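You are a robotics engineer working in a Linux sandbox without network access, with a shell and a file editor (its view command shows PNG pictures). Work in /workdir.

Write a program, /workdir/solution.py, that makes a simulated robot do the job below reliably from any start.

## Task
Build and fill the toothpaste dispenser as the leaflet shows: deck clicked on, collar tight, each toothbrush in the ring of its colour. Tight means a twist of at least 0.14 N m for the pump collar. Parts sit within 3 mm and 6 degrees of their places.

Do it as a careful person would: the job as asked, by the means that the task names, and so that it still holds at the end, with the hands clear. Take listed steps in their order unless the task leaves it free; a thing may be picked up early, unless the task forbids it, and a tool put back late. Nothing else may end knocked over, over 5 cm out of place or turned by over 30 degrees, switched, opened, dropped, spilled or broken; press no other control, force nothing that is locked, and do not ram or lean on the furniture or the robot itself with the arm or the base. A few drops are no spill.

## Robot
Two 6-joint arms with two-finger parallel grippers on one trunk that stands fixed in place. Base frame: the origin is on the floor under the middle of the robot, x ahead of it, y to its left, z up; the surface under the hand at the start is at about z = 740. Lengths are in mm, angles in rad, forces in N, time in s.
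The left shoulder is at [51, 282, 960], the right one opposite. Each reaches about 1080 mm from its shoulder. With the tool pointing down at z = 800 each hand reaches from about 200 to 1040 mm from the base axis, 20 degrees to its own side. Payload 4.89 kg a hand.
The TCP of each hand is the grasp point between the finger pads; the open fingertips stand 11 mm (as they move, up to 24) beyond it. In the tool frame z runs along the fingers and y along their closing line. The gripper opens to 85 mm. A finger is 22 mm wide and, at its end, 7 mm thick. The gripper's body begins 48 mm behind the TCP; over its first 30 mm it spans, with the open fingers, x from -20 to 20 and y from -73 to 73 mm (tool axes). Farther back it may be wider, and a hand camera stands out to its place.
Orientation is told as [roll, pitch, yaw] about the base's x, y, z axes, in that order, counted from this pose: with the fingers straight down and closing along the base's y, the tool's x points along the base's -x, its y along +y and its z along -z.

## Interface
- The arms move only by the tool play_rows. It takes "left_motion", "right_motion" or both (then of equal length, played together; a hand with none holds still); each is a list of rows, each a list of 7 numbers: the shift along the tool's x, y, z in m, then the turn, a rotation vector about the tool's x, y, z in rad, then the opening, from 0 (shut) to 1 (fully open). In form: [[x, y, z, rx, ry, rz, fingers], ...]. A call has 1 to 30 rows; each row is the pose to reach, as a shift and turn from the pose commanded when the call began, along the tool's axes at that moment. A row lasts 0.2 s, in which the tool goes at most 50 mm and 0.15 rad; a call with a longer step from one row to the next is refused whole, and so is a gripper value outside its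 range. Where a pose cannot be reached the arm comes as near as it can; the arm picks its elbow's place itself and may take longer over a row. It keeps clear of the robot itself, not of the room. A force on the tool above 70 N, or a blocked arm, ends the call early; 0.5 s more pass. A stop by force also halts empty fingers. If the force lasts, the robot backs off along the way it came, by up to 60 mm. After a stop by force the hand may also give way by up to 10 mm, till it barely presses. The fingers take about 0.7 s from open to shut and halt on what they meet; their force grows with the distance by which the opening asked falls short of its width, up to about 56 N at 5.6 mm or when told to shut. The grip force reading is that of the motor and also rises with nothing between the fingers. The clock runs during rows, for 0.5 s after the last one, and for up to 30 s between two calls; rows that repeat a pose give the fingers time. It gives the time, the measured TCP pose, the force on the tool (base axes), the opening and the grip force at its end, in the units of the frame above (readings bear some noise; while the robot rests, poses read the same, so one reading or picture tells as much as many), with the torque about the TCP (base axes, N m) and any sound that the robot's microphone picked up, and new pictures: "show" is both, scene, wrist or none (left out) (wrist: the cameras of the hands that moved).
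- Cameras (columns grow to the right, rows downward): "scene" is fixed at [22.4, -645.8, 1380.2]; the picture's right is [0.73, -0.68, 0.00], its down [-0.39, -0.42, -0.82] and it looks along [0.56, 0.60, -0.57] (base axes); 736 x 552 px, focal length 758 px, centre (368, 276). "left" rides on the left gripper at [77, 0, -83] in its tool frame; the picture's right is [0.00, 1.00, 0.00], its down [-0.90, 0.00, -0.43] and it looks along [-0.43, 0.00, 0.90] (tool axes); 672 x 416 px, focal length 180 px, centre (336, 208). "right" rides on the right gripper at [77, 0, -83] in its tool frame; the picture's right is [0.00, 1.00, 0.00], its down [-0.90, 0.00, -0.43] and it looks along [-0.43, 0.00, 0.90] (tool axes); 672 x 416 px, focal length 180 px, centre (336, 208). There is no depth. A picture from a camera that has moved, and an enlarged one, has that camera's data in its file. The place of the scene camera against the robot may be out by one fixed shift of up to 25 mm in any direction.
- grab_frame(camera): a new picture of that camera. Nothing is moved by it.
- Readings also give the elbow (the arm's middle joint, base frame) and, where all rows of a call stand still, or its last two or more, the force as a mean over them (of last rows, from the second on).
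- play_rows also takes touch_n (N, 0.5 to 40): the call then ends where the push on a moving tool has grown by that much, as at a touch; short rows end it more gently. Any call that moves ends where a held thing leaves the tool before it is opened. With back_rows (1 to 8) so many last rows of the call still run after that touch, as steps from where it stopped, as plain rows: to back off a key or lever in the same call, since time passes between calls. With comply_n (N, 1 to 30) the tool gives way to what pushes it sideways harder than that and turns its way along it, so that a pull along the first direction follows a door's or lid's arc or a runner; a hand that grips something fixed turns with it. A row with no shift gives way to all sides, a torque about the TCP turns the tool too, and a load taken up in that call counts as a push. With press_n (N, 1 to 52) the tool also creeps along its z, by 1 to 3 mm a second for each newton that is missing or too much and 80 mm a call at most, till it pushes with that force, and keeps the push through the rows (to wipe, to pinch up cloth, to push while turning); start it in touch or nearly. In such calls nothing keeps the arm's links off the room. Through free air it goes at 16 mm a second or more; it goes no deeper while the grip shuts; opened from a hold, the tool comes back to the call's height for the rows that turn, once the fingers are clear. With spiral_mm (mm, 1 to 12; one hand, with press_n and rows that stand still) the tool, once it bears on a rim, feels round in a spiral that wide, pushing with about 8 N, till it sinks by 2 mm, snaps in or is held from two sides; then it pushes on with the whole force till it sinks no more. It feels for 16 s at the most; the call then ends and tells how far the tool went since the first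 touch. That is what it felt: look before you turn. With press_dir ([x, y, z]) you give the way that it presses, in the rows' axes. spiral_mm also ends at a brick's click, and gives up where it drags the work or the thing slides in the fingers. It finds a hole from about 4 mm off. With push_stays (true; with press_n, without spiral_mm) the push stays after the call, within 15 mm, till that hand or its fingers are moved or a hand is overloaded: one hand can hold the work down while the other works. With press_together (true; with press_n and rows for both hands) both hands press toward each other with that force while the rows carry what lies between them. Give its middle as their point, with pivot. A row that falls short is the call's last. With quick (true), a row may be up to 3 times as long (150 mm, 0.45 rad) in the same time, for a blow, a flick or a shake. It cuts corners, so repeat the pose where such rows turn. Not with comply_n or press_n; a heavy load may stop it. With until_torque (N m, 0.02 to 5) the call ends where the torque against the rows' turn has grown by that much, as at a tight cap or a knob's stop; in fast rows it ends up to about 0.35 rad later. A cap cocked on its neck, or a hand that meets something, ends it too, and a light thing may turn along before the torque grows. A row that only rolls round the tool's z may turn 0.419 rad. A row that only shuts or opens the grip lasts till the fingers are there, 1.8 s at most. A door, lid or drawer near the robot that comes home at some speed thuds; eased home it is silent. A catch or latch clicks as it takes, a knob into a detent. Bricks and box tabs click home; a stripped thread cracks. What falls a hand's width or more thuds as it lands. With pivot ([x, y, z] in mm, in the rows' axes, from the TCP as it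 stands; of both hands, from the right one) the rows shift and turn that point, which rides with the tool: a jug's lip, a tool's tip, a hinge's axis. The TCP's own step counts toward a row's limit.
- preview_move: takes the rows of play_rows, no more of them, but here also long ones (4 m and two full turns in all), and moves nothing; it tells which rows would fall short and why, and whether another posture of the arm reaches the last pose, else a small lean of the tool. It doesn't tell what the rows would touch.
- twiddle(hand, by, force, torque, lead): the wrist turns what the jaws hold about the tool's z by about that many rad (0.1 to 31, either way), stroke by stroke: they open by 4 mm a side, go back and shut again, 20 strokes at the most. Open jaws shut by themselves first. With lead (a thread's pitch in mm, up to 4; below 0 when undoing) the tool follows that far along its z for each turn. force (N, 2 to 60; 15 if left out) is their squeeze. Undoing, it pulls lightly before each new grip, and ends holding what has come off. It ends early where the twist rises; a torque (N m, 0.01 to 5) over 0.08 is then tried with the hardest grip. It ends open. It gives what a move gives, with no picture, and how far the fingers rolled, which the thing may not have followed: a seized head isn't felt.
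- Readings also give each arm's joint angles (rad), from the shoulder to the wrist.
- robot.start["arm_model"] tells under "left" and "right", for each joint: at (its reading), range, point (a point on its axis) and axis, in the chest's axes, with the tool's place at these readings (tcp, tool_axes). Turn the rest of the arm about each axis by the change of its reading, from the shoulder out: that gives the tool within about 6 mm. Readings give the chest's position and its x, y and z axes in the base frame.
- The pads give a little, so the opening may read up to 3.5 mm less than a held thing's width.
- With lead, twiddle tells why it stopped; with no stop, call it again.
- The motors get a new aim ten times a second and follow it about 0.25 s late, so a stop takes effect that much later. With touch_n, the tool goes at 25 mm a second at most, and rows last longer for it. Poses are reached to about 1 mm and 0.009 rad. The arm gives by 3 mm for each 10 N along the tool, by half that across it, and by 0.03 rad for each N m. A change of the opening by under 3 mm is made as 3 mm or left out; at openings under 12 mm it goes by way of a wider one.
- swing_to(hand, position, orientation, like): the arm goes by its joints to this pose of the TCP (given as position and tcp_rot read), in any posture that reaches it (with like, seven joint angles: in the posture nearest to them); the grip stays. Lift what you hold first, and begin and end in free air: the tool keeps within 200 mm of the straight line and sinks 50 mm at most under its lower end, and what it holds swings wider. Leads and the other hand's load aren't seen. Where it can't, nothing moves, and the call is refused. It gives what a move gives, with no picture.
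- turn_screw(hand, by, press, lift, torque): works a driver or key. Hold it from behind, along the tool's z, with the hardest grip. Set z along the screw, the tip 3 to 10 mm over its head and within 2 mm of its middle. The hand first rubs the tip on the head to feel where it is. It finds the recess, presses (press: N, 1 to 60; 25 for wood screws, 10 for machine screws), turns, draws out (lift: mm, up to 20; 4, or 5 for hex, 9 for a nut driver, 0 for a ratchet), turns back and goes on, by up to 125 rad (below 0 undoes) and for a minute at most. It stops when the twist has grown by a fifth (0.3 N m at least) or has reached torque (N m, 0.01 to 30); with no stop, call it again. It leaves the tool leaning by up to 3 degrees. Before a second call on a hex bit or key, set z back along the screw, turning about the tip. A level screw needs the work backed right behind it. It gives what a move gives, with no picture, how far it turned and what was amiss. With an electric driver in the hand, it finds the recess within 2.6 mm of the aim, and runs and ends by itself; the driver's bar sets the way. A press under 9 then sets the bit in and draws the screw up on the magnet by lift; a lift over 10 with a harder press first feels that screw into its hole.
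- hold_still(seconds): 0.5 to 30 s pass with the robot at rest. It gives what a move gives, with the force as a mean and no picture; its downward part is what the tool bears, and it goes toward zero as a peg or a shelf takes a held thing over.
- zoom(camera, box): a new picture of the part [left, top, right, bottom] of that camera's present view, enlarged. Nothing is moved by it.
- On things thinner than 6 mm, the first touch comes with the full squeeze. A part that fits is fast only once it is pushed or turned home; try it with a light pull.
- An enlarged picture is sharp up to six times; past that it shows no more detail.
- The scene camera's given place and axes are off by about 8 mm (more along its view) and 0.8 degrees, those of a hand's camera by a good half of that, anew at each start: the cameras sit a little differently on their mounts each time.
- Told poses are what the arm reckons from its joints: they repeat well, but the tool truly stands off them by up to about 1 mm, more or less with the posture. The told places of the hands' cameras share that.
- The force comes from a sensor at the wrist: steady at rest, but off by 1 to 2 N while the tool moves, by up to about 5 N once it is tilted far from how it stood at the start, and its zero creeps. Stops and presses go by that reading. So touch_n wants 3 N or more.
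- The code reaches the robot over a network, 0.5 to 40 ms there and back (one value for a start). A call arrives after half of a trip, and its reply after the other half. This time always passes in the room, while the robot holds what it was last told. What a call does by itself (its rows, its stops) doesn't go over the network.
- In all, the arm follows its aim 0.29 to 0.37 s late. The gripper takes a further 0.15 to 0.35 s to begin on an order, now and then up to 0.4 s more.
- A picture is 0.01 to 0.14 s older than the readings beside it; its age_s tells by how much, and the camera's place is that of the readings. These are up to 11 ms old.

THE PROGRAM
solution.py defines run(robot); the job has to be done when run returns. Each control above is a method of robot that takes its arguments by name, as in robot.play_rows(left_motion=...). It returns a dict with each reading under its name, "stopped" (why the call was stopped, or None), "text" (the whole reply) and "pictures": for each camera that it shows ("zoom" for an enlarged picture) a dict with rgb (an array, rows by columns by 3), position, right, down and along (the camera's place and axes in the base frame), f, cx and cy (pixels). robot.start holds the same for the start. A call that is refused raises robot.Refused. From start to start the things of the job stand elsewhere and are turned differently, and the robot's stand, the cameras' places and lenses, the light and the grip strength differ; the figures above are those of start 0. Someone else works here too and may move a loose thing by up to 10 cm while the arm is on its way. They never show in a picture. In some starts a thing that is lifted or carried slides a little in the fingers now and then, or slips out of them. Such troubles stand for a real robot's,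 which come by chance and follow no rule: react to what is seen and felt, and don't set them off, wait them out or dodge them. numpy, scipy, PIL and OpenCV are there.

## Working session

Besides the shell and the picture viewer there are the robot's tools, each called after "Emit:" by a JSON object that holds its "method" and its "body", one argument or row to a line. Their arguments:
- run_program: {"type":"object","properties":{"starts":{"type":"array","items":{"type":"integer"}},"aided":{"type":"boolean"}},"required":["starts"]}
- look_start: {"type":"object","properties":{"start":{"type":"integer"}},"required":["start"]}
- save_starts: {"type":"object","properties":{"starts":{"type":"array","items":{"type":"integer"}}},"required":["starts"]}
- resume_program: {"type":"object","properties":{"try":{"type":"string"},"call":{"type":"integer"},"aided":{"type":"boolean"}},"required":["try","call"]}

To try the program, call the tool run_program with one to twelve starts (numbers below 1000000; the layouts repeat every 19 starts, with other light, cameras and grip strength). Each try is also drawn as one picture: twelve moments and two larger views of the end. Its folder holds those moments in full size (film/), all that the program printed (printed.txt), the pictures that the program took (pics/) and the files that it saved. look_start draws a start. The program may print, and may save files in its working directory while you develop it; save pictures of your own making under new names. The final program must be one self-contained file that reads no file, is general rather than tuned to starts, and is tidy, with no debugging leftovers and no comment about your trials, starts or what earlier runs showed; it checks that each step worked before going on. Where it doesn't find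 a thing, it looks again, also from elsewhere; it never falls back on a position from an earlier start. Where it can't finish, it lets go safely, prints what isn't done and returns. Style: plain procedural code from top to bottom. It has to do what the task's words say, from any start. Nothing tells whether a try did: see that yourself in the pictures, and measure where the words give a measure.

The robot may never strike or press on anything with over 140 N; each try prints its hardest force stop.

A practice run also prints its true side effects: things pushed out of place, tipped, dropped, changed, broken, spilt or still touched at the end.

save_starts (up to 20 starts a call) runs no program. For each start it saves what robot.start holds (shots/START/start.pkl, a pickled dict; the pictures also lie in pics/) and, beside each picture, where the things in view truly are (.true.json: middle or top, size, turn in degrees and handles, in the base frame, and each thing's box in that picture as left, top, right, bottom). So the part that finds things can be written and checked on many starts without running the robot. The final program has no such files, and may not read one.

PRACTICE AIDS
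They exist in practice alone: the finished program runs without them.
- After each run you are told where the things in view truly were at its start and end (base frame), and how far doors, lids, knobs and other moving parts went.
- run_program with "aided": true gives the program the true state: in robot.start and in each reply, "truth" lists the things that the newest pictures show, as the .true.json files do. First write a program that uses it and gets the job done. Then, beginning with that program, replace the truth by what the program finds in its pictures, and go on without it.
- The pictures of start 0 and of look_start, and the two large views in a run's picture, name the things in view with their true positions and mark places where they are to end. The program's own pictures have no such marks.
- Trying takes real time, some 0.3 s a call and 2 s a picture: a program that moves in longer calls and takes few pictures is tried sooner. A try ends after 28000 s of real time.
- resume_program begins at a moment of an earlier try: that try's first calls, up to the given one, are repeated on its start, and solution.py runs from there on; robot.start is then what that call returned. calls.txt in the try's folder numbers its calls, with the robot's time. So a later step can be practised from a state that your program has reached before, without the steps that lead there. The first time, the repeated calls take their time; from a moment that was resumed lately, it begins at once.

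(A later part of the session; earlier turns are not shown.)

Emit:
{"method": "run_program", "body": {
  "starts": [100,101,102,103,104,105,106,107,108,109,110,111]
}}

```text
start 100: the program ran to its end; ended at 1440 s after 842 calls; force stops 0; side effects: none; picture: runs/030_start100/film.png
truly, at the start (base frame, mm): dispenser case middle [593.0, 14.0, 771.0], turned -86.0 degrees; brush rest middle [750.0, 310.0, 767.0], turned -81.0 degrees; paste pump middle [620.0, 282.0, 781.0], turned 77.0 degrees; push paddle middle [452.0, 372.0, 772.0], turned -94.0 degrees; floss drawer middle [469.0, 258.0, 755.0], turned -141.0 degrees; mint toothpaste middle [707.0, 111.0, 753.0], turned -179.0 degrees; red toothbrush middle [690.0, -352.0, 837.0], turned -61.0 degrees; yellow toothbrush middle [647.0, -273.0, 837.0], turned -61.0 degrees; green toothbrush middle [712.0, -391.0, 837.0], turned -61.0 degrees; blue toothbrush middle [669.0, -312.0, 837.0], turned -61.0 degrees; small beaker middle [546.0, -195.0, 779.0], turned 30.0 degrees; small beaker middle [414.0, -111.0, 779.0], turned 104.0 degrees; soap holder middle [493.0, -296.0, 748.0], turned -1.0 degrees; amber soap middle [430.0, -362.0, 752.0], turned 7.0 degrees; top deck middle [430.0, 65.0, 756.0], turned -88.0 degrees; pump collar middle [639.0, 429.0, 748.0], turned -162.0 degrees
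truly, at the end (base frame, mm): dispenser case middle [596.0, 17.0, 771.0], turned -85.0 degrees; brush rest middle [631.0, 65.0, 771.0], turned -85.0 degrees; paste pump middle [567.0, 90.0, 785.0], turned 4.0 degrees; push paddle middle [533.0, 87.0, 772.0], turned -85.0 degrees; floss drawer middle [562.0, -46.0, 759.0], turned -85.0 degrees; mint toothpaste middle [568.0, 89.0, 881.0], turned 95.0 degrees; red toothbrush middle [624.0, 116.0, 840.0], turned -84.0 degrees; yellow toothbrush middle [628.0, 82.0, 840.0], turned -84.0 degrees; green toothbrush middle [630.0, 49.0, 840.0], turned -84.0 degrees; blue toothbrush middle [634.0, 14.0, 840.0], turned -84.0 degrees; small beaker middle [636.0, -64.0, 847.0], turned 52.0 degrees; small beaker middle [574.0, -70.0, 847.0], turned 109.0 degrees; soap holder middle [569.0, 12.0, 816.0], turned 96.0 degrees; amber soap middle [569.0, 13.0, 824.0], turned 96.0 degrees; top deck middle [596.0, 17.0, 812.0], turned -85.0 degrees; pump collar middle [567.0, 90.0, 817.0], turned 161.0 degrees
The dispenser is built and filled.

start 101: the program ran to its end; ended at 1335 s after 736 calls; force stops 0; side effects: none; picture: runs/030_start101/film.png
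truly, at the start (base frame, mm): dispenser case middle [742.0, -39.0, 771.0], turned -106.0 degrees; brush rest middle [857.0, 193.0, 767.0], turned 150.0 degrees; paste pump middle [687.0, 132.0, 781.0], turned 6.0 degrees; push paddle middle [637.0, 381.0, 772.0], turned -101.0 degrees; floss drawer middle [578.0, 148.0, 755.0], turned 4.0 degrees; mint toothpaste middle [546.0, 442.0, 753.0], turned 148.0 degrees; red toothbrush middle [802.0, -403.0, 837.0], turned -95.0 degrees; yellow toothbrush middle [809.0, -313.0, 837.0], turned -95.0 degrees; green toothbrush middle [798.0, -448.0, 837.0], turned -95.0 degrees; blue toothbrush middle [805.0, -358.0, 837.0], turned -95.0 degrees; small beaker middle [712.0, -250.0, 779.0], turned -169.0 degrees; small beaker middle [701.0, -402.0, 779.0], turned -158.0 degrees; soap holder middle [604.0, -314.0, 748.0], turned 52.0 degrees; amber soap middle [502.0, -309.0, 752.0], turned -106.0 degrees; top deck middle [547.0, -94.0, 756.0], turned -90.0 degrees; pump collar middle [742.0, 264.0, 748.0], turned -147.0 degrees
truly, at the end (base frame, mm): dispenser case middle [742.0, -40.0, 771.0], turned -106.0 degrees; brush rest middle [793.0, -8.0, 771.0], turned 74.0 degrees; paste pump middle [743.0, 39.0, 785.0], turned -17.0 degrees; push paddle middle [709.0, 49.0, 772.0], turned -106.0 degrees; floss drawer middle [688.0, -86.0, 759.0], turned -106.0 degrees; mint toothpaste middle [743.0, 40.0, 881.0], turned 74.0 degrees; red toothbrush middle [804.0, 43.0, 840.0], turned -106.0 degrees; yellow toothbrush middle [796.0, 10.0, 840.0], turned -107.0 degrees; green toothbrush middle [786.0, -23.0, 840.0], turned -106.0 degrees; blue toothbrush middle [777.0, -56.0, 840.0], turned -106.0 degrees; small beaker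 middle [748.0, -130.0, 847.0], turned -152.0 degrees; small beaker middle [690.0, -111.0, 847.0], turned -138.0 degrees; soap holder middle [714.0, -34.0, 816.0], turned 74.0 degrees; amber soap middle [714.0, -34.0, 824.0], turned -106.0 degrees; top deck middle [742.0, -40.0, 812.0], turned -106.0 degrees; pump collar middle [743.0, 39.0, 817.0], turned -127.0 degrees
The dispenser is built and filled.

start 102: the program ran to its end; ended at 1337 s after 754 calls; force stops 0; side effects: none; picture: runs/030_start102/film.png
truly, at the start (base frame, mm): dispenser case middle [757.0, 11.0, 771.0], turned -112.0 degrees; brush rest middle [811.0, 405.0, 767.0], turned 144.0 degrees; paste pump middle [615.0, 252.0, 781.0], turned 48.0 degrees; push paddle middle [610.0, 425.0, 772.0], turned -90.0 degrees; floss drawer middle [513.0, 249.0, 755.0], turned -26.0 degrees; mint toothpaste middle [521.0, 489.0, 753.0], turned 172.0 degrees; red toothbrush middle [779.0, -265.0, 837.0], turned -81.0 degrees; yellow toothbrush middle [764.0, -176.0, 837.0], turned -81.0 degrees; green toothbrush middle [786.0, -309.0, 837.0], turned -81.0 degrees; blue toothbrush middle [771.0, -220.0, 837.0], turned -81.0 degrees; small beaker middle [916.0, -400.0, 779.0], turned 161.0 degrees; small beaker middle [920.0, -275.0, 779.0], turned 178.0 degrees; soap holder middle [563.0, -368.0, 748.0], turned -90.0 degrees; amber soap middle [569.0, -261.0, 752.0], turned -168.0 degrees; top deck middle [556.0, 39.0, 756.0], turned -87.0 degrees; pump collar middle [817.0, 231.0, 748.0], turned 152.0 degrees
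truly, at the end (base frame, mm): dispenser case middle [758.0, 11.0, 771.0], turned -112.0 degrees; brush rest middle [812.0, 38.0, 771.0], turned 68.0 degrees; paste pump middle [767.0, 90.0, 785.0], turned 156.0 degrees; push paddle middle [735.0, 103.0, 772.0], turned -112.0 degrees; floss drawer middle [699.0, -30.0, 759.0], turned -112.0 degrees; mint toothpaste middle [766.0, 89.0, 881.0], turned 68.0 degrees; red toothbrush middle [829.0, 86.0, 840.0], turned -112.0 degrees; yellow toothbrush middle [816.0, 55.0, 840.0], turned -112.0 degrees; green toothbrush middle [803.0, 24.0, 840.0], turned -112.0 degrees; blue toothbrush middle [791.0, -9.0, 840.0], turned -112.0 degrees; small beaker middle [699.0, -56.0, 847.0], turned -175.0 degrees; small beaker middle [756.0, -79.0, 847.0], turned -180.0 degrees; soap holder middle [732.0, 20.0, 816.0], turned -112.0 degrees; amber soap middle [732.0, 18.0, 824.0], turned -112.0 degrees; top deck middle [758.0, 11.0, 812.0], turned -112.0 degrees; pump collar middle [767.0, 90.0, 817.0], turned 128.0 degrees
The dispenser is built and filled.

start 103: the program ran to its end; ended at 1441 s after 839 calls; force stops 0; side effects: none; picture: runs/030_start103/film.png
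truly, at the start (base frame, mm): dispenser case middle [625.0, -144.0, 771.0], turned -81.0 degrees; brush rest middle [660.0, 134.0, 767.0], turned -170.0 degrees; paste pump middle [636.0, 62.0, 781.0], turned -10.0 degrees; push paddle middle [490.0, 264.0, 772.0], turned -91.0 degrees; floss drawer middle [713.0, 257.0, 755.0], turned 68.0 degrees; mint toothpaste middle [460.0, 156.0, 753.0], turned -79.0 degrees; red toothbrush middle [721.0, -415.0, 837.0], turned -94.0 degrees; yellow toothbrush middle [728.0, -325.0, 837.0], turned -94.0 degrees; green toothbrush middle [718.0, -460.0, 837.0], turned -94.0 degrees; blue toothbrush middle [724.0, -370.0, 837.0], turned -94.0 degrees; small beaker middle [444.0, -368.0, 779.0], turned 41.0 degrees; small beaker middle [699.0, -605.0, 779.0], turned -12.0 degrees; soap holder middle [594.0, -440.0, 748.0], turned 107.0 degrees; amber soap middle [502.0, -538.0, 752.0], turned -28.0 degrees; top deck middle [449.0, -80.0, 756.0], turned -93.0 degrees; pump collar middle [410.0, 318.0, 748.0], turned -141.0 degrees
truly, at the end (base frame, mm): dispenser case middle [625.0, -143.0, 771.0], turned -82.0 degrees; brush rest middle [658.0, -93.0, 771.0], turned -81.0 degrees; paste pump middle [592.0, -72.0, 785.0], turned -83.0 degrees; push paddle middle [559.0, -77.0, 772.0], turned -82.0 degrees; floss drawer middle [595.0, -209.0, 759.0], turned -82.0 degrees; mint toothpaste middle [592.0, -71.0, 881.0], turned 98.0 degrees; red toothbrush middle [648.0, -43.0, 840.0], turned -81.0 degrees; yellow toothbrush middle [653.0, -76.0, 840.0], turned -81.0 degrees; green toothbrush middle [658.0, -110.0, 840.0], turned -81.0 degrees; blue toothbrush middle [663.0, -144.0, 840.0], turned -81.0 degrees; small beaker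 middle [668.0, -222.0, 847.0], turned 53.0 degrees; small beaker middle [606.0, -232.0, 847.0], turned 18.0 degrees; soap holder middle [597.0, -149.0, 816.0], turned 98.0 degrees; amber soap middle [598.0, -149.0, 824.0], turned 99.0 degrees; top deck middle [625.0, -143.0, 812.0], turned -82.0 degrees; pump collar middle [592.0, -72.0, 817.0], turned -166.0 degrees
The dispenser is built and filled.

start 104: the program ran to its end; ended at 1396 s after 800 calls; force stops 1, the hardest at 70 N; side effects: none; picture: runs/030_start104/film.png
truly, at the start (base frame, mm): dispenser case middle [773.0, -212.0, 771.0], turned 79.0 degrees; brush rest middle [898.0, -21.0, 767.0], turned 85.0 degrees; paste pump middle [906.0, 262.0, 781.0], turned 28.0 degrees; push paddle middle [566.0, 259.0, 772.0], turned -107.0 degrees; floss drawer middle [703.0, 103.0, 755.0], turned -58.0 degrees; mint toothpaste middle [873.0, 111.0, 753.0], turned 96.0 degrees; red toothbrush middle [872.0, -489.0, 837.0], turned -86.0 degrees; yellow toothbrush middle [866.0, -399.0, 837.0], turned -86.0 degrees; green toothbrush middle [875.0, -534.0, 837.0], turned -86.0 degrees; blue toothbrush middle [869.0, -444.0, 837.0], turned -86.0 degrees; small beaker middle [802.0, -615.0, 779.0], turned 150.0 degrees; small beaker middle [712.0, -503.0, 779.0], turned 12.0 degrees; soap holder middle [571.0, -468.0, 748.0], turned -34.0 degrees; amber soap middle [676.0, -573.0, 752.0], turned 176.0 degrees; top deck middle [601.0, -192.0, 756.0], turned -90.0 degrees; pump collar middle [668.0, -23.0, 748.0], turned -97.0 degrees
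truly, at the end (base frame, mm): dispenser case middle [759.0, -212.0, 771.0], turned 82.0 degrees; brush rest middle [714.0, -251.0, 771.0], turned 82.0 degrees; push paddle middle [805.0, -295.0, 772.0], turned 82.0 degrees; floss drawer middle [807.0, -159.0, 759.0], turned 82.0 degrees; mint toothpaste middle [771.0, -290.0, 881.0], turned 82.0 degrees; red toothbrush middle [708.0, -302.0, 840.0], turned 82.0 degrees; yellow toothbrush middle [714.0, -269.0, 840.0], turned 81.0 degrees; green toothbrush middle [719.0, -235.0, 840.0], turned 82.0 degrees; blue toothbrush middle [724.0, -200.0, 840.0], turned 82.0 degrees; small beaker middle [802.0, -133.0, 847.0], turned 177.0 degrees; small beaker middle [740.0, -125.0, 847.0], turned 42.0 degrees; soap holder middle [787.0, -214.0, 816.0], turned -98.0 degrees; amber soap middle [787.0, -215.0, 824.0], turned -98.0 degrees; top deck middle [759.0, -212.0, 812.0], turned 82.0 degrees; pump collar middle [771.0, -290.0, 817.0], turned -76.0 degrees
The dispenser is built and filled.

start 105: the program ran to its end; ended at 1439 s after 767 calls; force stops 1, the hardest at 78 N; side effects: none; picture: runs/030_start105/film.png
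truly, at the start (base frame, mm): dispenser case middle [653.0, -93.0, 771.0], turned -97.0 degrees; brush rest middle [634.0, 125.0, 767.0], turned 121.0 degrees; paste pump middle [476.0, 244.0, 781.0], turned -44.0 degrees; push paddle middle [542.0, 269.0, 772.0], turned -87.0 degrees; floss drawer middle [501.0, 125.0, 755.0], turned -149.0 degrees; mint toothpaste middle [538.0, 383.0, 753.0], turned 105.0 degrees; red toothbrush middle [649.0, -353.0, 837.0], turned -86.0 degrees; yellow toothbrush middle [643.0, -263.0, 837.0], turned -86.0 degrees; green toothbrush middle [651.0, -397.0, 837.0], turned -86.0 degrees; blue toothbrush middle [646.0, -308.0, 837.0], turned -86.0 degrees; small beaker middle [502.0, -293.0, 779.0], turned -27.0 degrees; small beaker middle [470.0, -471.0, 779.0], turned -149.0 degrees; soap holder middle [408.0, -309.0, 748.0], turned -123.0 degrees; amber soap middle [785.0, -432.0, 752.0], turned -55.0 degrees; top deck middle [458.0, -81.0, 756.0], turned -77.0 degrees; pump collar middle [415.0, 166.0, 748.0], turned 107.0 degrees
truly, at the end (base frame, mm): dispenser case middle [652.0, -92.0, 771.0], turned -97.0 degrees; brush rest middle [696.0, -52.0, 771.0], turned 83.0 degrees; paste pump middle [639.0, -14.0, 785.0], turned -97.0 degrees; push paddle middle [605.0, -11.0, 772.0], turned -97.0 degrees; floss drawer middle [605.0, -147.0, 759.0], turned -97.0 degrees; mint toothpaste middle [640.0, -15.0, 881.0], turned 83.0 degrees; red toothbrush middle [701.0, -1.0, 840.0], turned -97.0 degrees; yellow toothbrush middle [696.0, -35.0, 840.0], turned -96.0 degrees; green toothbrush middle [693.0, -69.0, 840.0], turned -96.0 degrees; blue toothbrush middle [688.0, -102.0, 840.0], turned -97.0 degrees; small beaker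 middle [611.0, -172.0, 847.0], turned -4.0 degrees; small beaker middle [672.0, -179.0, 847.0], turned -75.0 degrees; soap holder middle [623.0, -91.0, 816.0], turned -97.0 degrees; amber soap middle [623.0, -91.0, 824.0], turned -97.0 degrees; top deck middle [652.0, -92.0, 812.0], turned -97.0 degrees; pump collar middle [639.0, -14.0, 817.0], turned 101.0 degrees
The dispenser is built and filled.

start 106: the program ran to its end; ended at 1337 s after 751 calls; force stops 0; side effects: none; picture: runs/030_start106/film.png
truly, at the start (base frame, mm): dispenser case middle [757.0, 0.0, 771.0], turned -93.0 degrees; brush rest middle [881.0, 212.0, 767.0], turned -72.0 degrees; paste pump middle [876.0, -4.0, 781.0], turned -172.0 degrees; push paddle middle [691.0, 439.0, 772.0], turned -104.0 degrees; floss drawer middle [580.0, 456.0, 755.0], turned -156.0 degrees; mint toothpaste middle [735.0, 253.0, 753.0], turned -19.0 degrees; red toothbrush middle [879.0, -356.0, 837.0], turned -81.0 degrees; yellow toothbrush middle [865.0, -267.0, 837.0], turned -81.0 degrees; green toothbrush middle [887.0, -400.0, 837.0], turned -81.0 degrees; blue toothbrush middle [872.0, -311.0, 837.0], turned -81.0 degrees; small beaker middle [703.0, -397.0, 779.0], turned 25.0 degrees; small beaker middle [552.0, -183.0, 779.0], turned 10.0 degrees; soap holder middle [585.0, -327.0, 748.0], turned -81.0 degrees; amber soap middle [712.0, -268.0, 752.0], turned -123.0 degrees; top deck middle [604.0, 2.0, 756.0], turned -89.0 degrees; pump collar middle [621.0, 243.0, 748.0], turned 148.0 degrees
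truly, at the end (base frame, mm): dispenser case middle [760.0, -1.0, 771.0], turned -92.0 degrees; brush rest middle [801.0, 43.0, 771.0], turned -92.0 degrees; paste pump middle [740.0, 76.0, 785.0], turned -93.0 degrees; push paddle middle [707.0, 77.0, 772.0], turned -92.0 degrees; floss drawer middle [718.0, -58.0, 759.0], turned -92.0 degrees; mint toothpaste middle [740.0, 76.0, 881.0], turned 88.0 degrees; red toothbrush middle [800.0, 94.0, 840.0], turned -92.0 degrees; yellow toothbrush middle [799.0, 61.0, 840.0], turned -93.0 degrees; green toothbrush middle [798.0, 26.0, 840.0], turned -92.0 degrees; blue toothbrush middle [796.0, -8.0, 840.0], turned -92.0 degrees; small beaker middle [726.0, -84.0, 847.0], turned 59.0 degrees; small beaker middle [787.0, -86.0, 847.0], turned 21.0 degrees; soap holder middle [732.0, -2.0, 816.0], turned -93.0 degrees; amber soap middle [732.0, -2.0, 824.0], turned -93.0 degrees; top deck middle [760.0, -1.0, 812.0], turned -92.0 degrees; pump collar middle [740.0, 76.0, 817.0], turned 131.0 degrees
The dispenser is built and filled.

start 107: the program ran to its end; ended at 1309 s after 738 calls; force stops 0; side effects: none; picture: runs/030_start107/film.png
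truly, at the start (base frame, mm): dispenser case middle [750.0, -81.0, 771.0], turned -93.0 degrees; brush rest middle [769.0, 235.0, 767.0], turned -161.0 degrees; paste pump middle [741.0, 329.0, 781.0], turned -139.0 degrees; push paddle middle [559.0, 298.0, 772.0], turned -92.0 degrees; floss drawer middle [543.0, 103.0, 755.0], turned -180.0 degrees; mint toothpaste middle [607.0, 424.0, 753.0], turned 111.0 degrees; red toothbrush middle [770.0, -354.0, 837.0], turned -100.0 degrees; yellow toothbrush middle [786.0, -265.0, 837.0], turned -100.0 degrees; green toothbrush middle [763.0, -398.0, 837.0], turned -100.0 degrees; blue toothbrush middle [778.0, -309.0, 837.0], turned -100.0 degrees; small beaker middle [963.0, -350.0, 779.0], turned -27.0 degrees; small beaker middle [856.0, -515.0, 779.0], turned -50.0 degrees; soap holder middle [629.0, -464.0, 748.0], turned 174.0 degrees; amber soap middle [653.0, -324.0, 752.0], turned -106.0 degrees; top deck middle [561.0, -118.0, 756.0], turned -90.0 degrees; pump collar middle [803.0, 113.0, 748.0], turned 72.0 degrees
truly, at the end (base frame, mm): dispenser case middle [750.0, -81.0, 771.0], turned -93.0 degrees; brush rest middle [792.0, -38.0, 771.0], turned -93.0 degrees; paste pump middle [732.0, -4.0, 785.0], turned 86.0 degrees; push paddle middle [698.0, -2.0, 772.0], turned -93.0 degrees; floss drawer middle [707.0, -138.0, 759.0], turned -93.0 degrees; mint toothpaste middle [732.0, -4.0, 881.0], turned 87.0 degrees; red toothbrush middle [792.0, 13.0, 840.0], turned -91.0 degrees; yellow toothbrush middle [791.0, -21.0, 840.0], turned -92.0 degrees; green toothbrush middle [789.0, -55.0, 840.0], turned -91.0 degrees; blue toothbrush middle [787.0, -88.0, 840.0], turned -92.0 degrees; small beaker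 middle [777.0, -167.0, 847.0], turned -32.0 degrees; small beaker middle [715.0, -163.0, 847.0], turned -31.0 degrees; soap holder middle [722.0, -82.0, 816.0], turned -93.0 degrees; amber soap middle [722.0, -82.0, 824.0], turned -92.0 degrees; top deck middle [750.0, -81.0, 812.0], turned -93.0 degrees; pump collar middle [732.0, -4.0, 817.0], turned 128.0 degrees
The dispenser is built and filled.

start 108: the program ran to its end; ended at 1510 s after 799 calls; force stops 0; side effects: none; picture: runs/030_start108/film.png
truly, at the start (base frame, mm): dispenser case middle [762.0, -46.0, 771.0], turned 87.0 degrees; brush rest middle [564.0, 145.0, 767.0], turned 13.0 degrees; paste pump middle [787.0, 301.0, 781.0], turned 38.0 degrees; push paddle middle [597.0, 407.0, 772.0], turned -101.0 degrees; floss drawer middle [729.0, 209.0, 755.0], turned -73.0 degrees; mint toothpaste middle [574.0, 223.0, 753.0], turned -157.0 degrees; red toothbrush middle [806.0, -321.0, 837.0], turned -91.0 degrees; yellow toothbrush middle [809.0, -231.0, 837.0], turned -91.0 degrees; green toothbrush middle [805.0, -366.0, 837.0], turned -91.0 degrees; blue toothbrush middle [808.0, -276.0, 837.0], turned -91.0 degrees; small beaker middle [616.0, -225.0, 779.0], turned -74.0 degrees; small beaker middle [733.0, -314.0, 779.0], turned -75.0 degrees; soap holder middle [897.0, -364.0, 748.0], turned -117.0 degrees; amber soap middle [841.0, -476.0, 752.0], turned 98.0 degrees; top deck middle [591.0, -29.0, 756.0], turned -96.0 degrees; pump collar middle [802.0, 131.0, 748.0], turned -91.0 degrees
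truly, at the end (base frame, mm): dispenser case middle [731.0, -45.0, 771.0], turned 99.0 degrees; brush rest middle [699.0, -95.0, 771.0], turned 99.0 degrees; paste pump middle [764.0, -116.0, 785.0], turned -83.0 degrees; push paddle middle [798.0, -111.0, 772.0], turned 99.0 degrees; floss drawer middle [761.0, 20.0, 759.0], turned 99.0 degrees; mint toothpaste middle [765.0, -116.0, 881.0], turned 99.0 degrees; red toothbrush middle [709.0, -145.0, 840.0], turned 99.0 degrees; yellow toothbrush middle [704.0, -111.0, 840.0], turned 99.0 degrees; green toothbrush middle [699.0, -79.0, 840.0], turned 99.0 degrees; blue toothbrush middle [693.0, -45.0, 840.0], turned 99.0 degrees; small beaker middle [749.0, 43.0, 847.0], turned -57.0 degrees; small beaker middle [687.0, 33.0, 847.0], turned -32.0 degrees; soap holder middle [759.0, -38.0, 816.0], turned 99.0 degrees; amber soap middle [759.0, -38.0, 824.0], turned 99.0 degrees; top deck middle [731.0, -45.0, 812.0], turned 99.0 degrees; pump collar middle [764.0, -116.0, 817.0], turned -160.0 degrees
The dispenser is built and filled.

start 109: the program ran to its end; ended at 1211 s after 619 calls; force stops 0; side effects: none; picture: runs/030_start109/film.png
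truly, at the start (base frame, mm): dispenser case middle [665.0, -69.0, 771.0], turned 93.0 degrees; brush rest middle [712.0, 228.0, 767.0], turned -95.0 degrees; paste pump middle [805.0, 117.0, 781.0], turned 36.0 degrees; push paddle middle [528.0, 203.0, 772.0], turned -87.0 degrees; floss drawer middle [496.0, 41.0, 755.0], turned -6.0 degrees; mint toothpaste middle [648.0, 133.0, 753.0], turned -65.0 degrees; red toothbrush middle [749.0, -334.0, 837.0], turned -70.0 degrees; yellow toothbrush middle [719.0, -249.0, 837.0], turned -71.0 degrees; green toothbrush middle [764.0, -376.0, 837.0], turned -71.0 degrees; blue toothbrush middle [734.0, -292.0, 837.0], turned -70.0 degrees; small beaker middle [528.0, -325.0, 779.0], turned -73.0 degrees; small beaker middle [492.0, -495.0, 779.0], turned -81.0 degrees; soap holder middle [605.0, -427.0, 748.0], turned -140.0 degrees; amber soap middle [646.0, -577.0, 752.0], turned 132.0 degrees; top deck middle [503.0, -143.0, 756.0], turned -94.0 degrees; pump collar middle [455.0, 195.0, 748.0], turned 117.0 degrees
truly, at the end (base frame, mm): dispenser case middle [652.0, -71.0, 771.0], turned 93.0 degrees; brush rest middle [615.0, -118.0, 771.0], turned -87.0 degrees; paste pump middle [678.0, -145.0, 785.0], turned 3.0 degrees; push paddle middle [712.0, -143.0, 772.0], turned 93.0 degrees; floss drawer middle [688.0, -8.0, 759.0], turned 93.0 degrees; mint toothpaste middle [648.0, 129.0, 753.0], turned -71.0 degrees; red toothbrush middle [749.0, -334.0, 837.0], turned -71.0 degrees; yellow toothbrush middle [719.0, -249.0, 837.0], turned -71.0 degrees; green toothbrush middle [764.0, -376.0, 837.0], turned -71.0 degrees; blue toothbrush middle [734.0, -292.0, 837.0], turned -71.0 degrees; small beaker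 middle [616.0, 12.0, 847.0], turned -21.0 degrees; small beaker middle [1065.0, -792.0, 764.0], turned -159.0 degrees; soap holder middle [680.0, -67.0, 816.0], turned -87.0 degrees; amber soap middle [680.0, -67.0, 824.0], turned 93.0 degrees; top deck middle [652.0, -71.0, 812.0], turned 93.0 degrees; pump collar middle [678.0, -145.0, 817.0], turned 119.0 degrees
Stopped: the second beaker could not be put in. Not done: second beaker, tube, red brush, yellow brush, green brush, blue brush.

start 110: the program ran to its end; ended at 1358 s after 766 calls; force stops 0; side effects: none; picture: runs/030_start110/film.png
truly, at the start (base frame, mm): dispenser case middle [746.0, -51.0, 771.0], turned -99.0 degrees; brush rest middle [890.0, 259.0, 767.0], turned 112.0 degrees; paste pump middle [527.0, 210.0, 781.0], turned 150.0 degrees; push paddle middle [588.0, 336.0, 772.0], turned -100.0 degrees; floss drawer middle [658.0, 138.0, 755.0], turned -98.0 degrees; mint toothpaste middle [761.0, 254.0, 753.0], turned 140.0 degrees; red toothbrush middle [712.0, -330.0, 837.0], turned -115.0 degrees; yellow toothbrush middle [751.0, -249.0, 837.0], turned -115.0 degrees; green toothbrush middle [693.0, -371.0, 837.0], turned -115.0 degrees; blue toothbrush middle [732.0, -290.0, 837.0], turned -115.0 degrees; small beaker middle [874.0, -392.0, 779.0], turned 75.0 degrees; small beaker middle [602.0, -475.0, 779.0], turned 100.0 degrees; soap holder middle [601.0, -330.0, 748.0], turned -39.0 degrees; amber soap middle [783.0, -459.0, 752.0], turned 171.0 degrees; top deck middle [565.0, -66.0, 756.0], turned -98.0 degrees; pump collar middle [757.0, 362.0, 748.0], turned 177.0 degrees
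truly, at the end (base frame, mm): dispenser case middle [744.0, -52.0, 771.0], turned -99.0 degrees; brush rest middle [791.0, -15.0, 771.0], turned 81.0 degrees; paste pump middle [734.0, 26.0, 785.0], turned 80.0 degrees; push paddle middle [701.0, 32.0, 772.0], turned -99.0 degrees; floss drawer middle [695.0, -105.0, 759.0], turned -99.0 degrees; mint toothpaste middle [734.0, 26.0, 881.0], turned 81.0 degrees; red toothbrush middle [796.0, 36.0, 840.0], turned -99.0 degrees; yellow toothbrush middle [791.0, 3.0, 840.0], turned -98.0 degrees; green toothbrush middle [785.0, -30.0, 840.0], turned -99.0 degrees; blue toothbrush middle [780.0, -65.0, 840.0], turned -99.0 degrees; small beaker middle [761.0, -140.0, 847.0], turned 83.0 degrees; small beaker middle [700.0, -131.0, 847.0], turned 142.0 degrees; soap holder middle [716.0, -49.0, 816.0], turned -99.0 degrees; amber soap middle [717.0, -50.0, 824.0], turned -99.0 degrees; top deck middle [744.0, -52.0, 812.0], turned -99.0 degrees; pump collar middle [734.0, 26.0, 817.0], turned 179.0 degrees
The dispenser is built and filled.

start 111: the program ran to its end; ended at 1478 s after 799 calls; force stops 0; side effects: none; picture: runs/030_start111/film.png
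truly, at the start (base frame, mm): dispenser case middle [643.0, -134.0, 771.0], turned 65.0 degrees; brush rest middle [676.0, 44.0, 767.0], turned -169.0 degrees; paste pump middle [413.0, 149.0, 781.0], turned -99.0 degrees; push paddle middle [625.0, 247.0, 772.0], turned -82.0 degrees; floss drawer middle [479.0, 47.0, 755.0], turned -19.0 degrees; mint toothpaste middle [632.0, 150.0, 753.0], turned 102.0 degrees; red toothbrush middle [678.0, -407.0, 837.0], turned -70.0 degrees; yellow toothbrush middle [648.0, -322.0, 837.0], turned -70.0 degrees; green toothbrush middle [693.0, -449.0, 837.0], turned -70.0 degrees; blue toothbrush middle [663.0, -365.0, 837.0], turned -70.0 degrees; small beaker middle [802.0, -479.0, 779.0], turned 4.0 degrees; small beaker middle [560.0, -480.0, 779.0], turned -41.0 degrees; soap holder middle [523.0, -390.0, 748.0], turned 26.0 degrees; amber soap middle [706.0, -563.0, 752.0], turned -118.0 degrees; top deck middle [447.0, -147.0, 756.0], turned -93.0 degrees; pump collar middle [433.0, 215.0, 748.0], turned -7.0 degrees
truly, at the end (base frame, mm): dispenser case middle [631.0, -138.0, 771.0], turned 68.0 degrees; brush rest middle [577.0, -166.0, 771.0], turned -112.0 degrees; paste pump middle [623.0, -217.0, 785.0], turned 158.0 degrees; push paddle middle [656.0, -229.0, 772.0], turned 68.0 degrees; floss drawer middle [690.0, -97.0, 759.0], turned 68.0 degrees; mint toothpaste middle [624.0, -217.0, 881.0], turned -112.0 degrees; red toothbrush middle [560.0, -214.0, 840.0], turned 68.0 degrees; yellow toothbrush middle [573.0, -183.0, 840.0], turned 68.0 degrees; green toothbrush middle [586.0, -152.0, 840.0], turned 69.0 degrees; blue toothbrush middle [598.0, -120.0, 840.0], turned 69.0 degrees; small beaker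 middle [691.0, -72.0, 847.0], turned 48.0 degrees; small beaker middle [632.0, -49.0, 847.0], turned -3.0 degrees; soap holder middle [658.0, -147.0, 816.0], turned 68.0 degrees; amber soap middle [658.0, -146.0, 824.0], turned -112.0 degrees; top deck middle [631.0, -138.0, 812.0], turned 68.0 degrees; pump collar middle [623.0, -217.0, 817.0], turned -27.0 degrees
The dispenser is built and filled.
```

View /workdir/runs/030_start109/film.png

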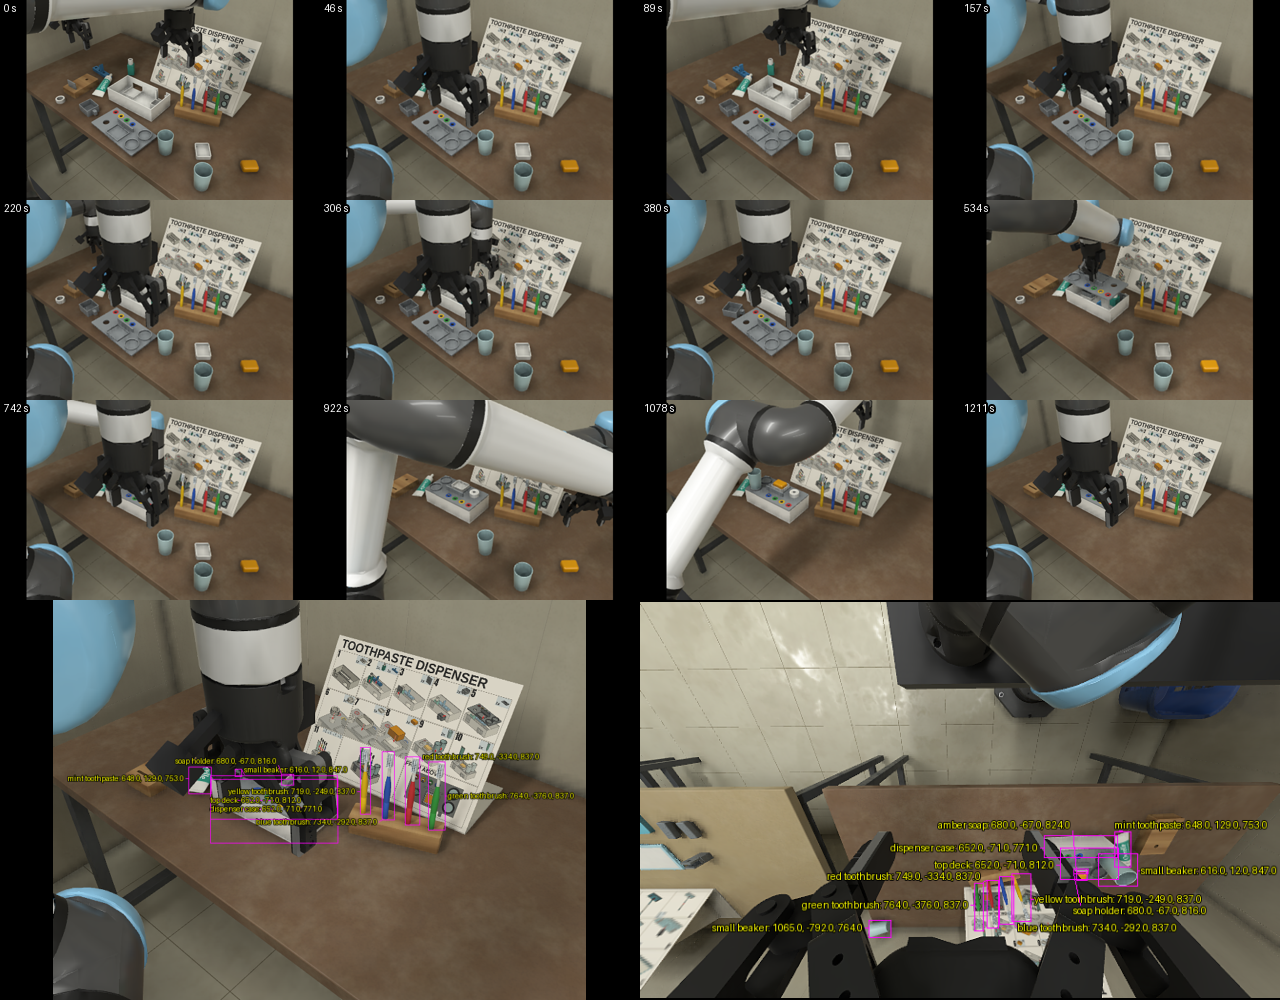

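```bash
cd /workdir; cp solution.py tmp/final_v2.py; ls runs/030_start109 runs/030_start109/pics | head -20; ls runs/030_start109/pics | wc -l; sed -n '1,3p;505,575p' runs/030_start109/calls.txt | cut -c1-130
```

```text
runs/030_start109:
calls.txt
film
film.png
pics
printed.txt
solution.py

runs/030_start109/pics:
000_left.json
000_left.png
000_right.json
000_right.png
000_scene.json
000_scene.png
001_left.json
001_left.png
002_right.json
002_right.png
008_zoom.json
332
1 0.0 s grab_frame
2 0.1 s grab_frame
3 1.4 s play_rows
505 967.8 s play_rows
506 968.9 s play_rows
507 971.0 s play_rows
508 972.3 s play_rows
509 973.9 s play_rows
510 975.6 s play_rows
511 977.5 s play_rows
512 979.2 s play_rows
513 985.0 s play_rows
514 986.0 s play_rows
515 988.1 s play_rows
516 989.4 s play_rows
517 991.1 s play_rows
518 992.5 s play_rows
519 994.4 s play_rows
520 996.1 s play_rows
521 996.1 s zoom
522 996.9 s zoom
523 997.2 s zoom
524 1003.3 s play_rows
525 1003.3 s zoom
526 1006.2 s play_rows
527 1007.7 s play_rows
528 1008.8 s play_rows
529 1011.5 s play_rows
530 1011.5 s zoom
531 1014.8 s play_rows
532 1016.5 s play_rows
533 1018.2 s play_rows
534 1018.2 s zoom
535 1023.8 s play_rows
536 1023.8 s zoom
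537 1024.5 s zoom
538 1026.8 s play_rows
539 1027.8 s play_rows
540 1028.9 s play_rows
541 1030.0 s play_rows
542 1031.1 s play_rows
543 1033.4 s play_rows
544 1033.4 s zoom
545 1034.2 s zoom
546 1036.8 s play_rows
547 1038.7 s play_rows
548 1040.3 s play_rows
549 1040.4 s zoom
550 1041.1 s zoom
551 1047.0 s play_rows
552 1048.3 s hold_still
553 1049.4 s play_rows
554 1049.5 s zoom
555 1051.8 s play_rows
556 1053.3 s play_rows
557 1056.0 s play_rows
558 1056.0 s zoom
559 1059.3 s play_rows
560 1061.0 s play_rows
561 1062.6 s play_rows
562 1062.7 s zoom
563 1067.9 s play_rows
564 1069.8 s play_rows
565 1071.5 s play_rows
566 1074.2 s play_rows
567 1074.3 s zoom
568 1077.8 s play_rows
569 1077.9 s zoom
570 1081.5 s play_rows
571 1081.5 s zoom
572 1086.5 s play_rows
573 1086.5 s zoom
574 1091.7 s play_rows
575 1091.7 s zoom
```

```bash
cd /workdir; python - <<'E'
import glob,cv2,numpy as np,json
fs=sorted(glob.glob('runs/030_start109/pics/*.png'));print([f.split('/')[-1][:3] for f in fs[-40:]])
sel=[f for f in fs if 553<=int(f.split('/')[-1][:3])<=573][:6]
ims=[cv2.putText(cv2.resize(cv2.imread(f),(640,400)),f.split('/')[-1][:3],(5,25),0,0.9,(0,255,255),2) for f in sel]
cv2.imwrite('tmp/o.png',np.vstack([np.hstack(ims[i:i+2]) for i in (0,2,4)]))
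E
for d in runs/02[5-8]_*; do grep -B3 -A6 -E "left the tool|leaves|no longer|slipped" $d/log.txt | grep -E "left the tool|leaves|slipped|no longer|search#|identify" | sed "s/^/${d#runs/} /; s/  */ /g; s/ c[0-9]*\]/]/; s/\([0-9]\.[0-9]\)[0-9]*/\1/g" | cut -c1-150; done | head -50
```

```text
['550', '551', '572', '573', '574', '576', '581', '585', '588', '589', '596', '597', '601', '602', '606', '610', '614', '619', '622', '624', '626', '628', '631', '633', '635', '637', '639', '641', '646', '648', '650', '652', '655', '657', '659', '661', '665', '667', '669', '671']
025_start14 [158s] > stopped in row 14 (left hand): the held thing left the tool
025_start14 [171s] identify pump 0.0 [ 632.2 -149.6 756. 90. 0. 90.0]
025_start14 [217s] identify pump 0.0 [ 645.5 -108.1 756. 90. 0. 6.9]
025_start14 [266s] identify pump 0.0 [ 645.2 -143.2 756. 90. 0. 100.8]
025_start16 [195s] > stopped in row 2 (left hand): the held thing left the tool
025_start16 [390s] > stopped in row 13 (left hand): the held thing left the tool
025_start16 [405s] identify collar 0.5 [456.0 187.7 740. 0. 0. 147.5]
025_start9 [213s] > stopped in row 4 (right hand): the held thing left the tool
026_start18 [5029s] > stopped in row 5 (right hand): the held thing left the tool
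026_start18 [5044s] identify soap 0.3 [ 593.0 -188.8 740. 0. 0. -85.2]
026_start18 [5441s] > heard: thud | stopped in row 5 (left hand): the held thing left the tool
027_start57 [1038s] > heard: thud | stopped in row 7 (left hand): the held thing left the tool
027_start57 [1052s] identify tube 0.3 [605.7 220.9 763.0 97.2 0. 77.7 ]
027_start58 [194s] > stopped in row 5 (left hand): the held thing left the tool
027_start60 [456s] > heard: thud | stopped in row 6 (left hand): the held thing left the tool
027_start60 [475s] identify drawer 0.3 [413.4 79.0 740. 0. 0. -62.9]
027_start60 [605s] > heard: thud | stopped in row 10 (right hand): the held thing left the tool
027_start60 [617s] identify deck 0.3 [ 824.9 -507.0 740. 0. 0. -179.2]
027_start61 [238s] > stopped in row 4 (right hand): the held thing left the tool
027_start61 [1152s] > stopped in row 20 (left hand): the held thing left the tool
027_start61 [1166s] identify tube 0.0 [738.3 121.3 763.0 97.2 0. -56.7]
027_start61 [1193s] search#152 4 tube 0.3 spot [625.0 57.4 ] middle [655.4 81.7 821.8] [ 99.8 -3.0 106.1 ]
027_start63 [488s] > stopped in row 5 (right hand): the held thing left the tool
027_start63 [503s] identify deck 0.3 [ 625.4 -522.7 740. 0. 0. 133.4]
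027_start65 [192s] > stopped in row 4 (left hand): the held thing left the tool
027_start66 [932s] > stopped in row 5 (right hand): the held thing left the tool
027_start66 [946s] identify first beaker 0.4 [ 709.4 -509.0 740. 0. 0. 48.6]
027_start66 [1100s] > stopped in row 2 (left hand): the held thing left the tool
027_start66 [1114s] identify tube 0.4 [722.3 -6.4 763.0 97.2 0. 128.0]
028_start72 [209s] > stopped in row 4 (left hand): the held thing left the tool
028_start72 [236s] > stopped in row 14 (left hand): the held thing left the tool
028_start72 [261s] identify brush rest 0.1 [835.8 29.7 754. 90. 0. -94.9]
028_start72 [290s] search#46 4 brush rest 0.4 spot [793.4 -13.6] middle [811.8 21.0 829.3] [ 0.6 0.0 -94.8 ]
028_start74 [277s] > stopped in row 5 (left hand): the held thing left the tool
028_start74 [291s] identify paddle 0.2 [569.3 471.7 744. 0. 0. -90.4]
028_start74 [318s] search#54 4 paddle 0.5 spot [569.3 471.7] middle [569.0 472.0 772.9] [ 0.3 -1.0 89.6]
028_start74 [888s] > heard: thud | stopped in row 11 (right hand): the held thing left the tool
028_start74 [903s] identify soap holder 0.5 [ 558.4 -103.3 740. 0. 0. -44.2]
028_start74 [1251s] > stopped in row 5 (right hand): the held thing left the tool
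028_start74 [1263s] identify red brush 0.3 [ 743.6 -264.7 744. 0. 0. -90.1]
028_start74 [1288s] search#168 4 red brush 0.3 spot [ 741.1 -264.7] middle [ 741.2 -264.6 836.9] [ 0.3 -0.0 -90.1]
028_start74 [1419s] > stopped in row 5 (right hand): the held thing left the tool
028_start74 [1433s] identify green brush 0.2 [ 742.5 -310.2 744. 0. 0. -91.1]
028_start74 [1459s] search#195 4 green brush 0.3 spot [ 740.0 -310.2] middle [ 740.4 -310.0 837.0] [ 0.9 0.2 -90.8]
028_start78 [273s] > stopped in row 4 (left hand): the held thing left the tool
028_start81 [272s] > stopped in row 18 (left hand): the held thing left the tool
028_start81 [287s] identify pump 0.0 [532.0 46.6 756. 90. 0. 88.4 ]
028_start81 [314s] search#52 4 pump 0.4 spot [565.9 87.8] middle [565.8 52.8 772.5] [115.0 -2.0 6.0]
028_start81 [438s] > stopped in row 5 (left hand): the held thing left the toolTraceback (most recent call last):
  File "<stdin>", line 5, in <module>
    return _nx.concatenate(arrs, 1, dtype=dtype, casting=casting)
           ~~~~~~~~~~~~~~~^^^^^^^^^^^^^^^^^^^^^^^^^^^^^^^^^^^^^^^
ValueError: need at least one array to concatenate
```

View /workdir/tmp/o.png

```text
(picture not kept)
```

```bash
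cd /workdir; python - <<'E'
import glob,cv2,numpy as np,json
sel=[f'runs/030_start109/pics/{n}_zoom.png' for n in (610,614,619,622,624,626)]
ims=[cv2.putText(cv2.resize(cv2.imread(f),(640,400)),f.split('/')[-1][:3],(5,25),0,0.9,(0,255,255),2) for f in sel]
cv2.imwrite('tmp/o.png',np.vstack([np.hstack(ims[i:i+2]) for i in (0,2,4)]))
E
grep -B3 -A3 "limit\|above 70\|force" runs/028_start70/log.txt | sed 's/  */ /g' | cut -c1-260 | head -20;  grep -h "pressed" runs/02[78]_*/log.txt | sed 's/  */ /g' | awk '{print}' | cut -c1-70 | head -24
```

```text
[185s c69] insert pump [ 0. -0.] left 13.77 off [ 0.38 -0.58 13.77]
[209s c70] lag right [ 0.78 -1.86 -1.42]
[214s c70] > stopped in row 6 (right hand): touch
[217s c70] > stops so far: 1, the hardest at 73 N | stopped in row 14 (right hand): the force on the tool passed its limit at 73 N (the readings are from after the stop)
[217s c70] pressed [-0.6 0.2 4.7] [ 0.7 -0.8 -13.8]
[218s c70] > stops so far: 1, the hardest at 73 N
[218s c70] pushed right 0.0 0.552187268452826
[193s c66] pressed [-1.5 1.2 50.2] [ -0.9 0.8 -13.8]
[460s c107] pressed [-1.7 1.3 34.4] [ 0.2 0.2 -4.5]
[484s c109] pressed [-0.3 0.2 48.9] [ 0.22 0.33 -0.08]
[192s c65] pressed [-5.4 0.8 50.2] [ -1.3 -0.4 -14. ]
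[510s c117] pressed [-0.8 0.1 32.7] [ 0.4 -0.2 -1.1]
[535s c119] pressed [-2.1 1.5 50.4] [-0.96 0.36 0.52]
[193s c68] pressed [-2.6 1.4 50.5] [ -0.4 -0.7 -13.9]
[190s c65] pressed [ 0.2 2.1 49.9] [ -0.3 1.2 -14. ]
[670s c142] pressed [-2. -2. 34.] [ 0. 0. -1.3]
[694s c144] pressed [-0.1 0.3 48.7] [ 0.27 -0.42 0.62]
[236s c70] pressed [ 1.1 -3.6 47.6] [ -0.6 -1.9 -14.5]
[606s c131] pressed [-0.4 -2.6 32. ] [ 0. -0.4 -1.3]
[632s c133] pressed [-0.6 0.3 49.2] [-0.56 0.34 0.82]
[182s c66] pressed [ 0.7 8.5 48.7] [ 1.2 2.7 -13.8]
[487s c121] pressed [-2. 1.6 33.5] [-0.1 -0.1 -1.3]
[512s c124] pressed [ 0.5 1.3 49.6] [0.36 0. 0.52]
[190s c67] pressed [-4.1 0.6 50.3] [ -1.1 -0.2 -13.9]
[557s c128] pressed [-2.2 0.3 32.9] [-0.3 0.3 -1.5]
[585s c130] pressed [-2.2 -0.9 49.4] [-0.4 -0.1 -0.3]
[193s c64] pressed [-1.9 1.5 50.2] [ -0.6 0.4 -13.8]
[518s c117] pressed [-0.4 0.5 33.4] [ 0.4 -0.1 -1.7]
[544s c119] pressed [ 0.2 1.5 50.3] [-0.4 -0.03 0.32]
[190s c65] pressed [-0.5 0.8 50.9] [ -2.1 -2.6 -14.5]
[498s c117] pressed [-0.7 1. 33.6] [ 0.4 0.3 -3.1]
```

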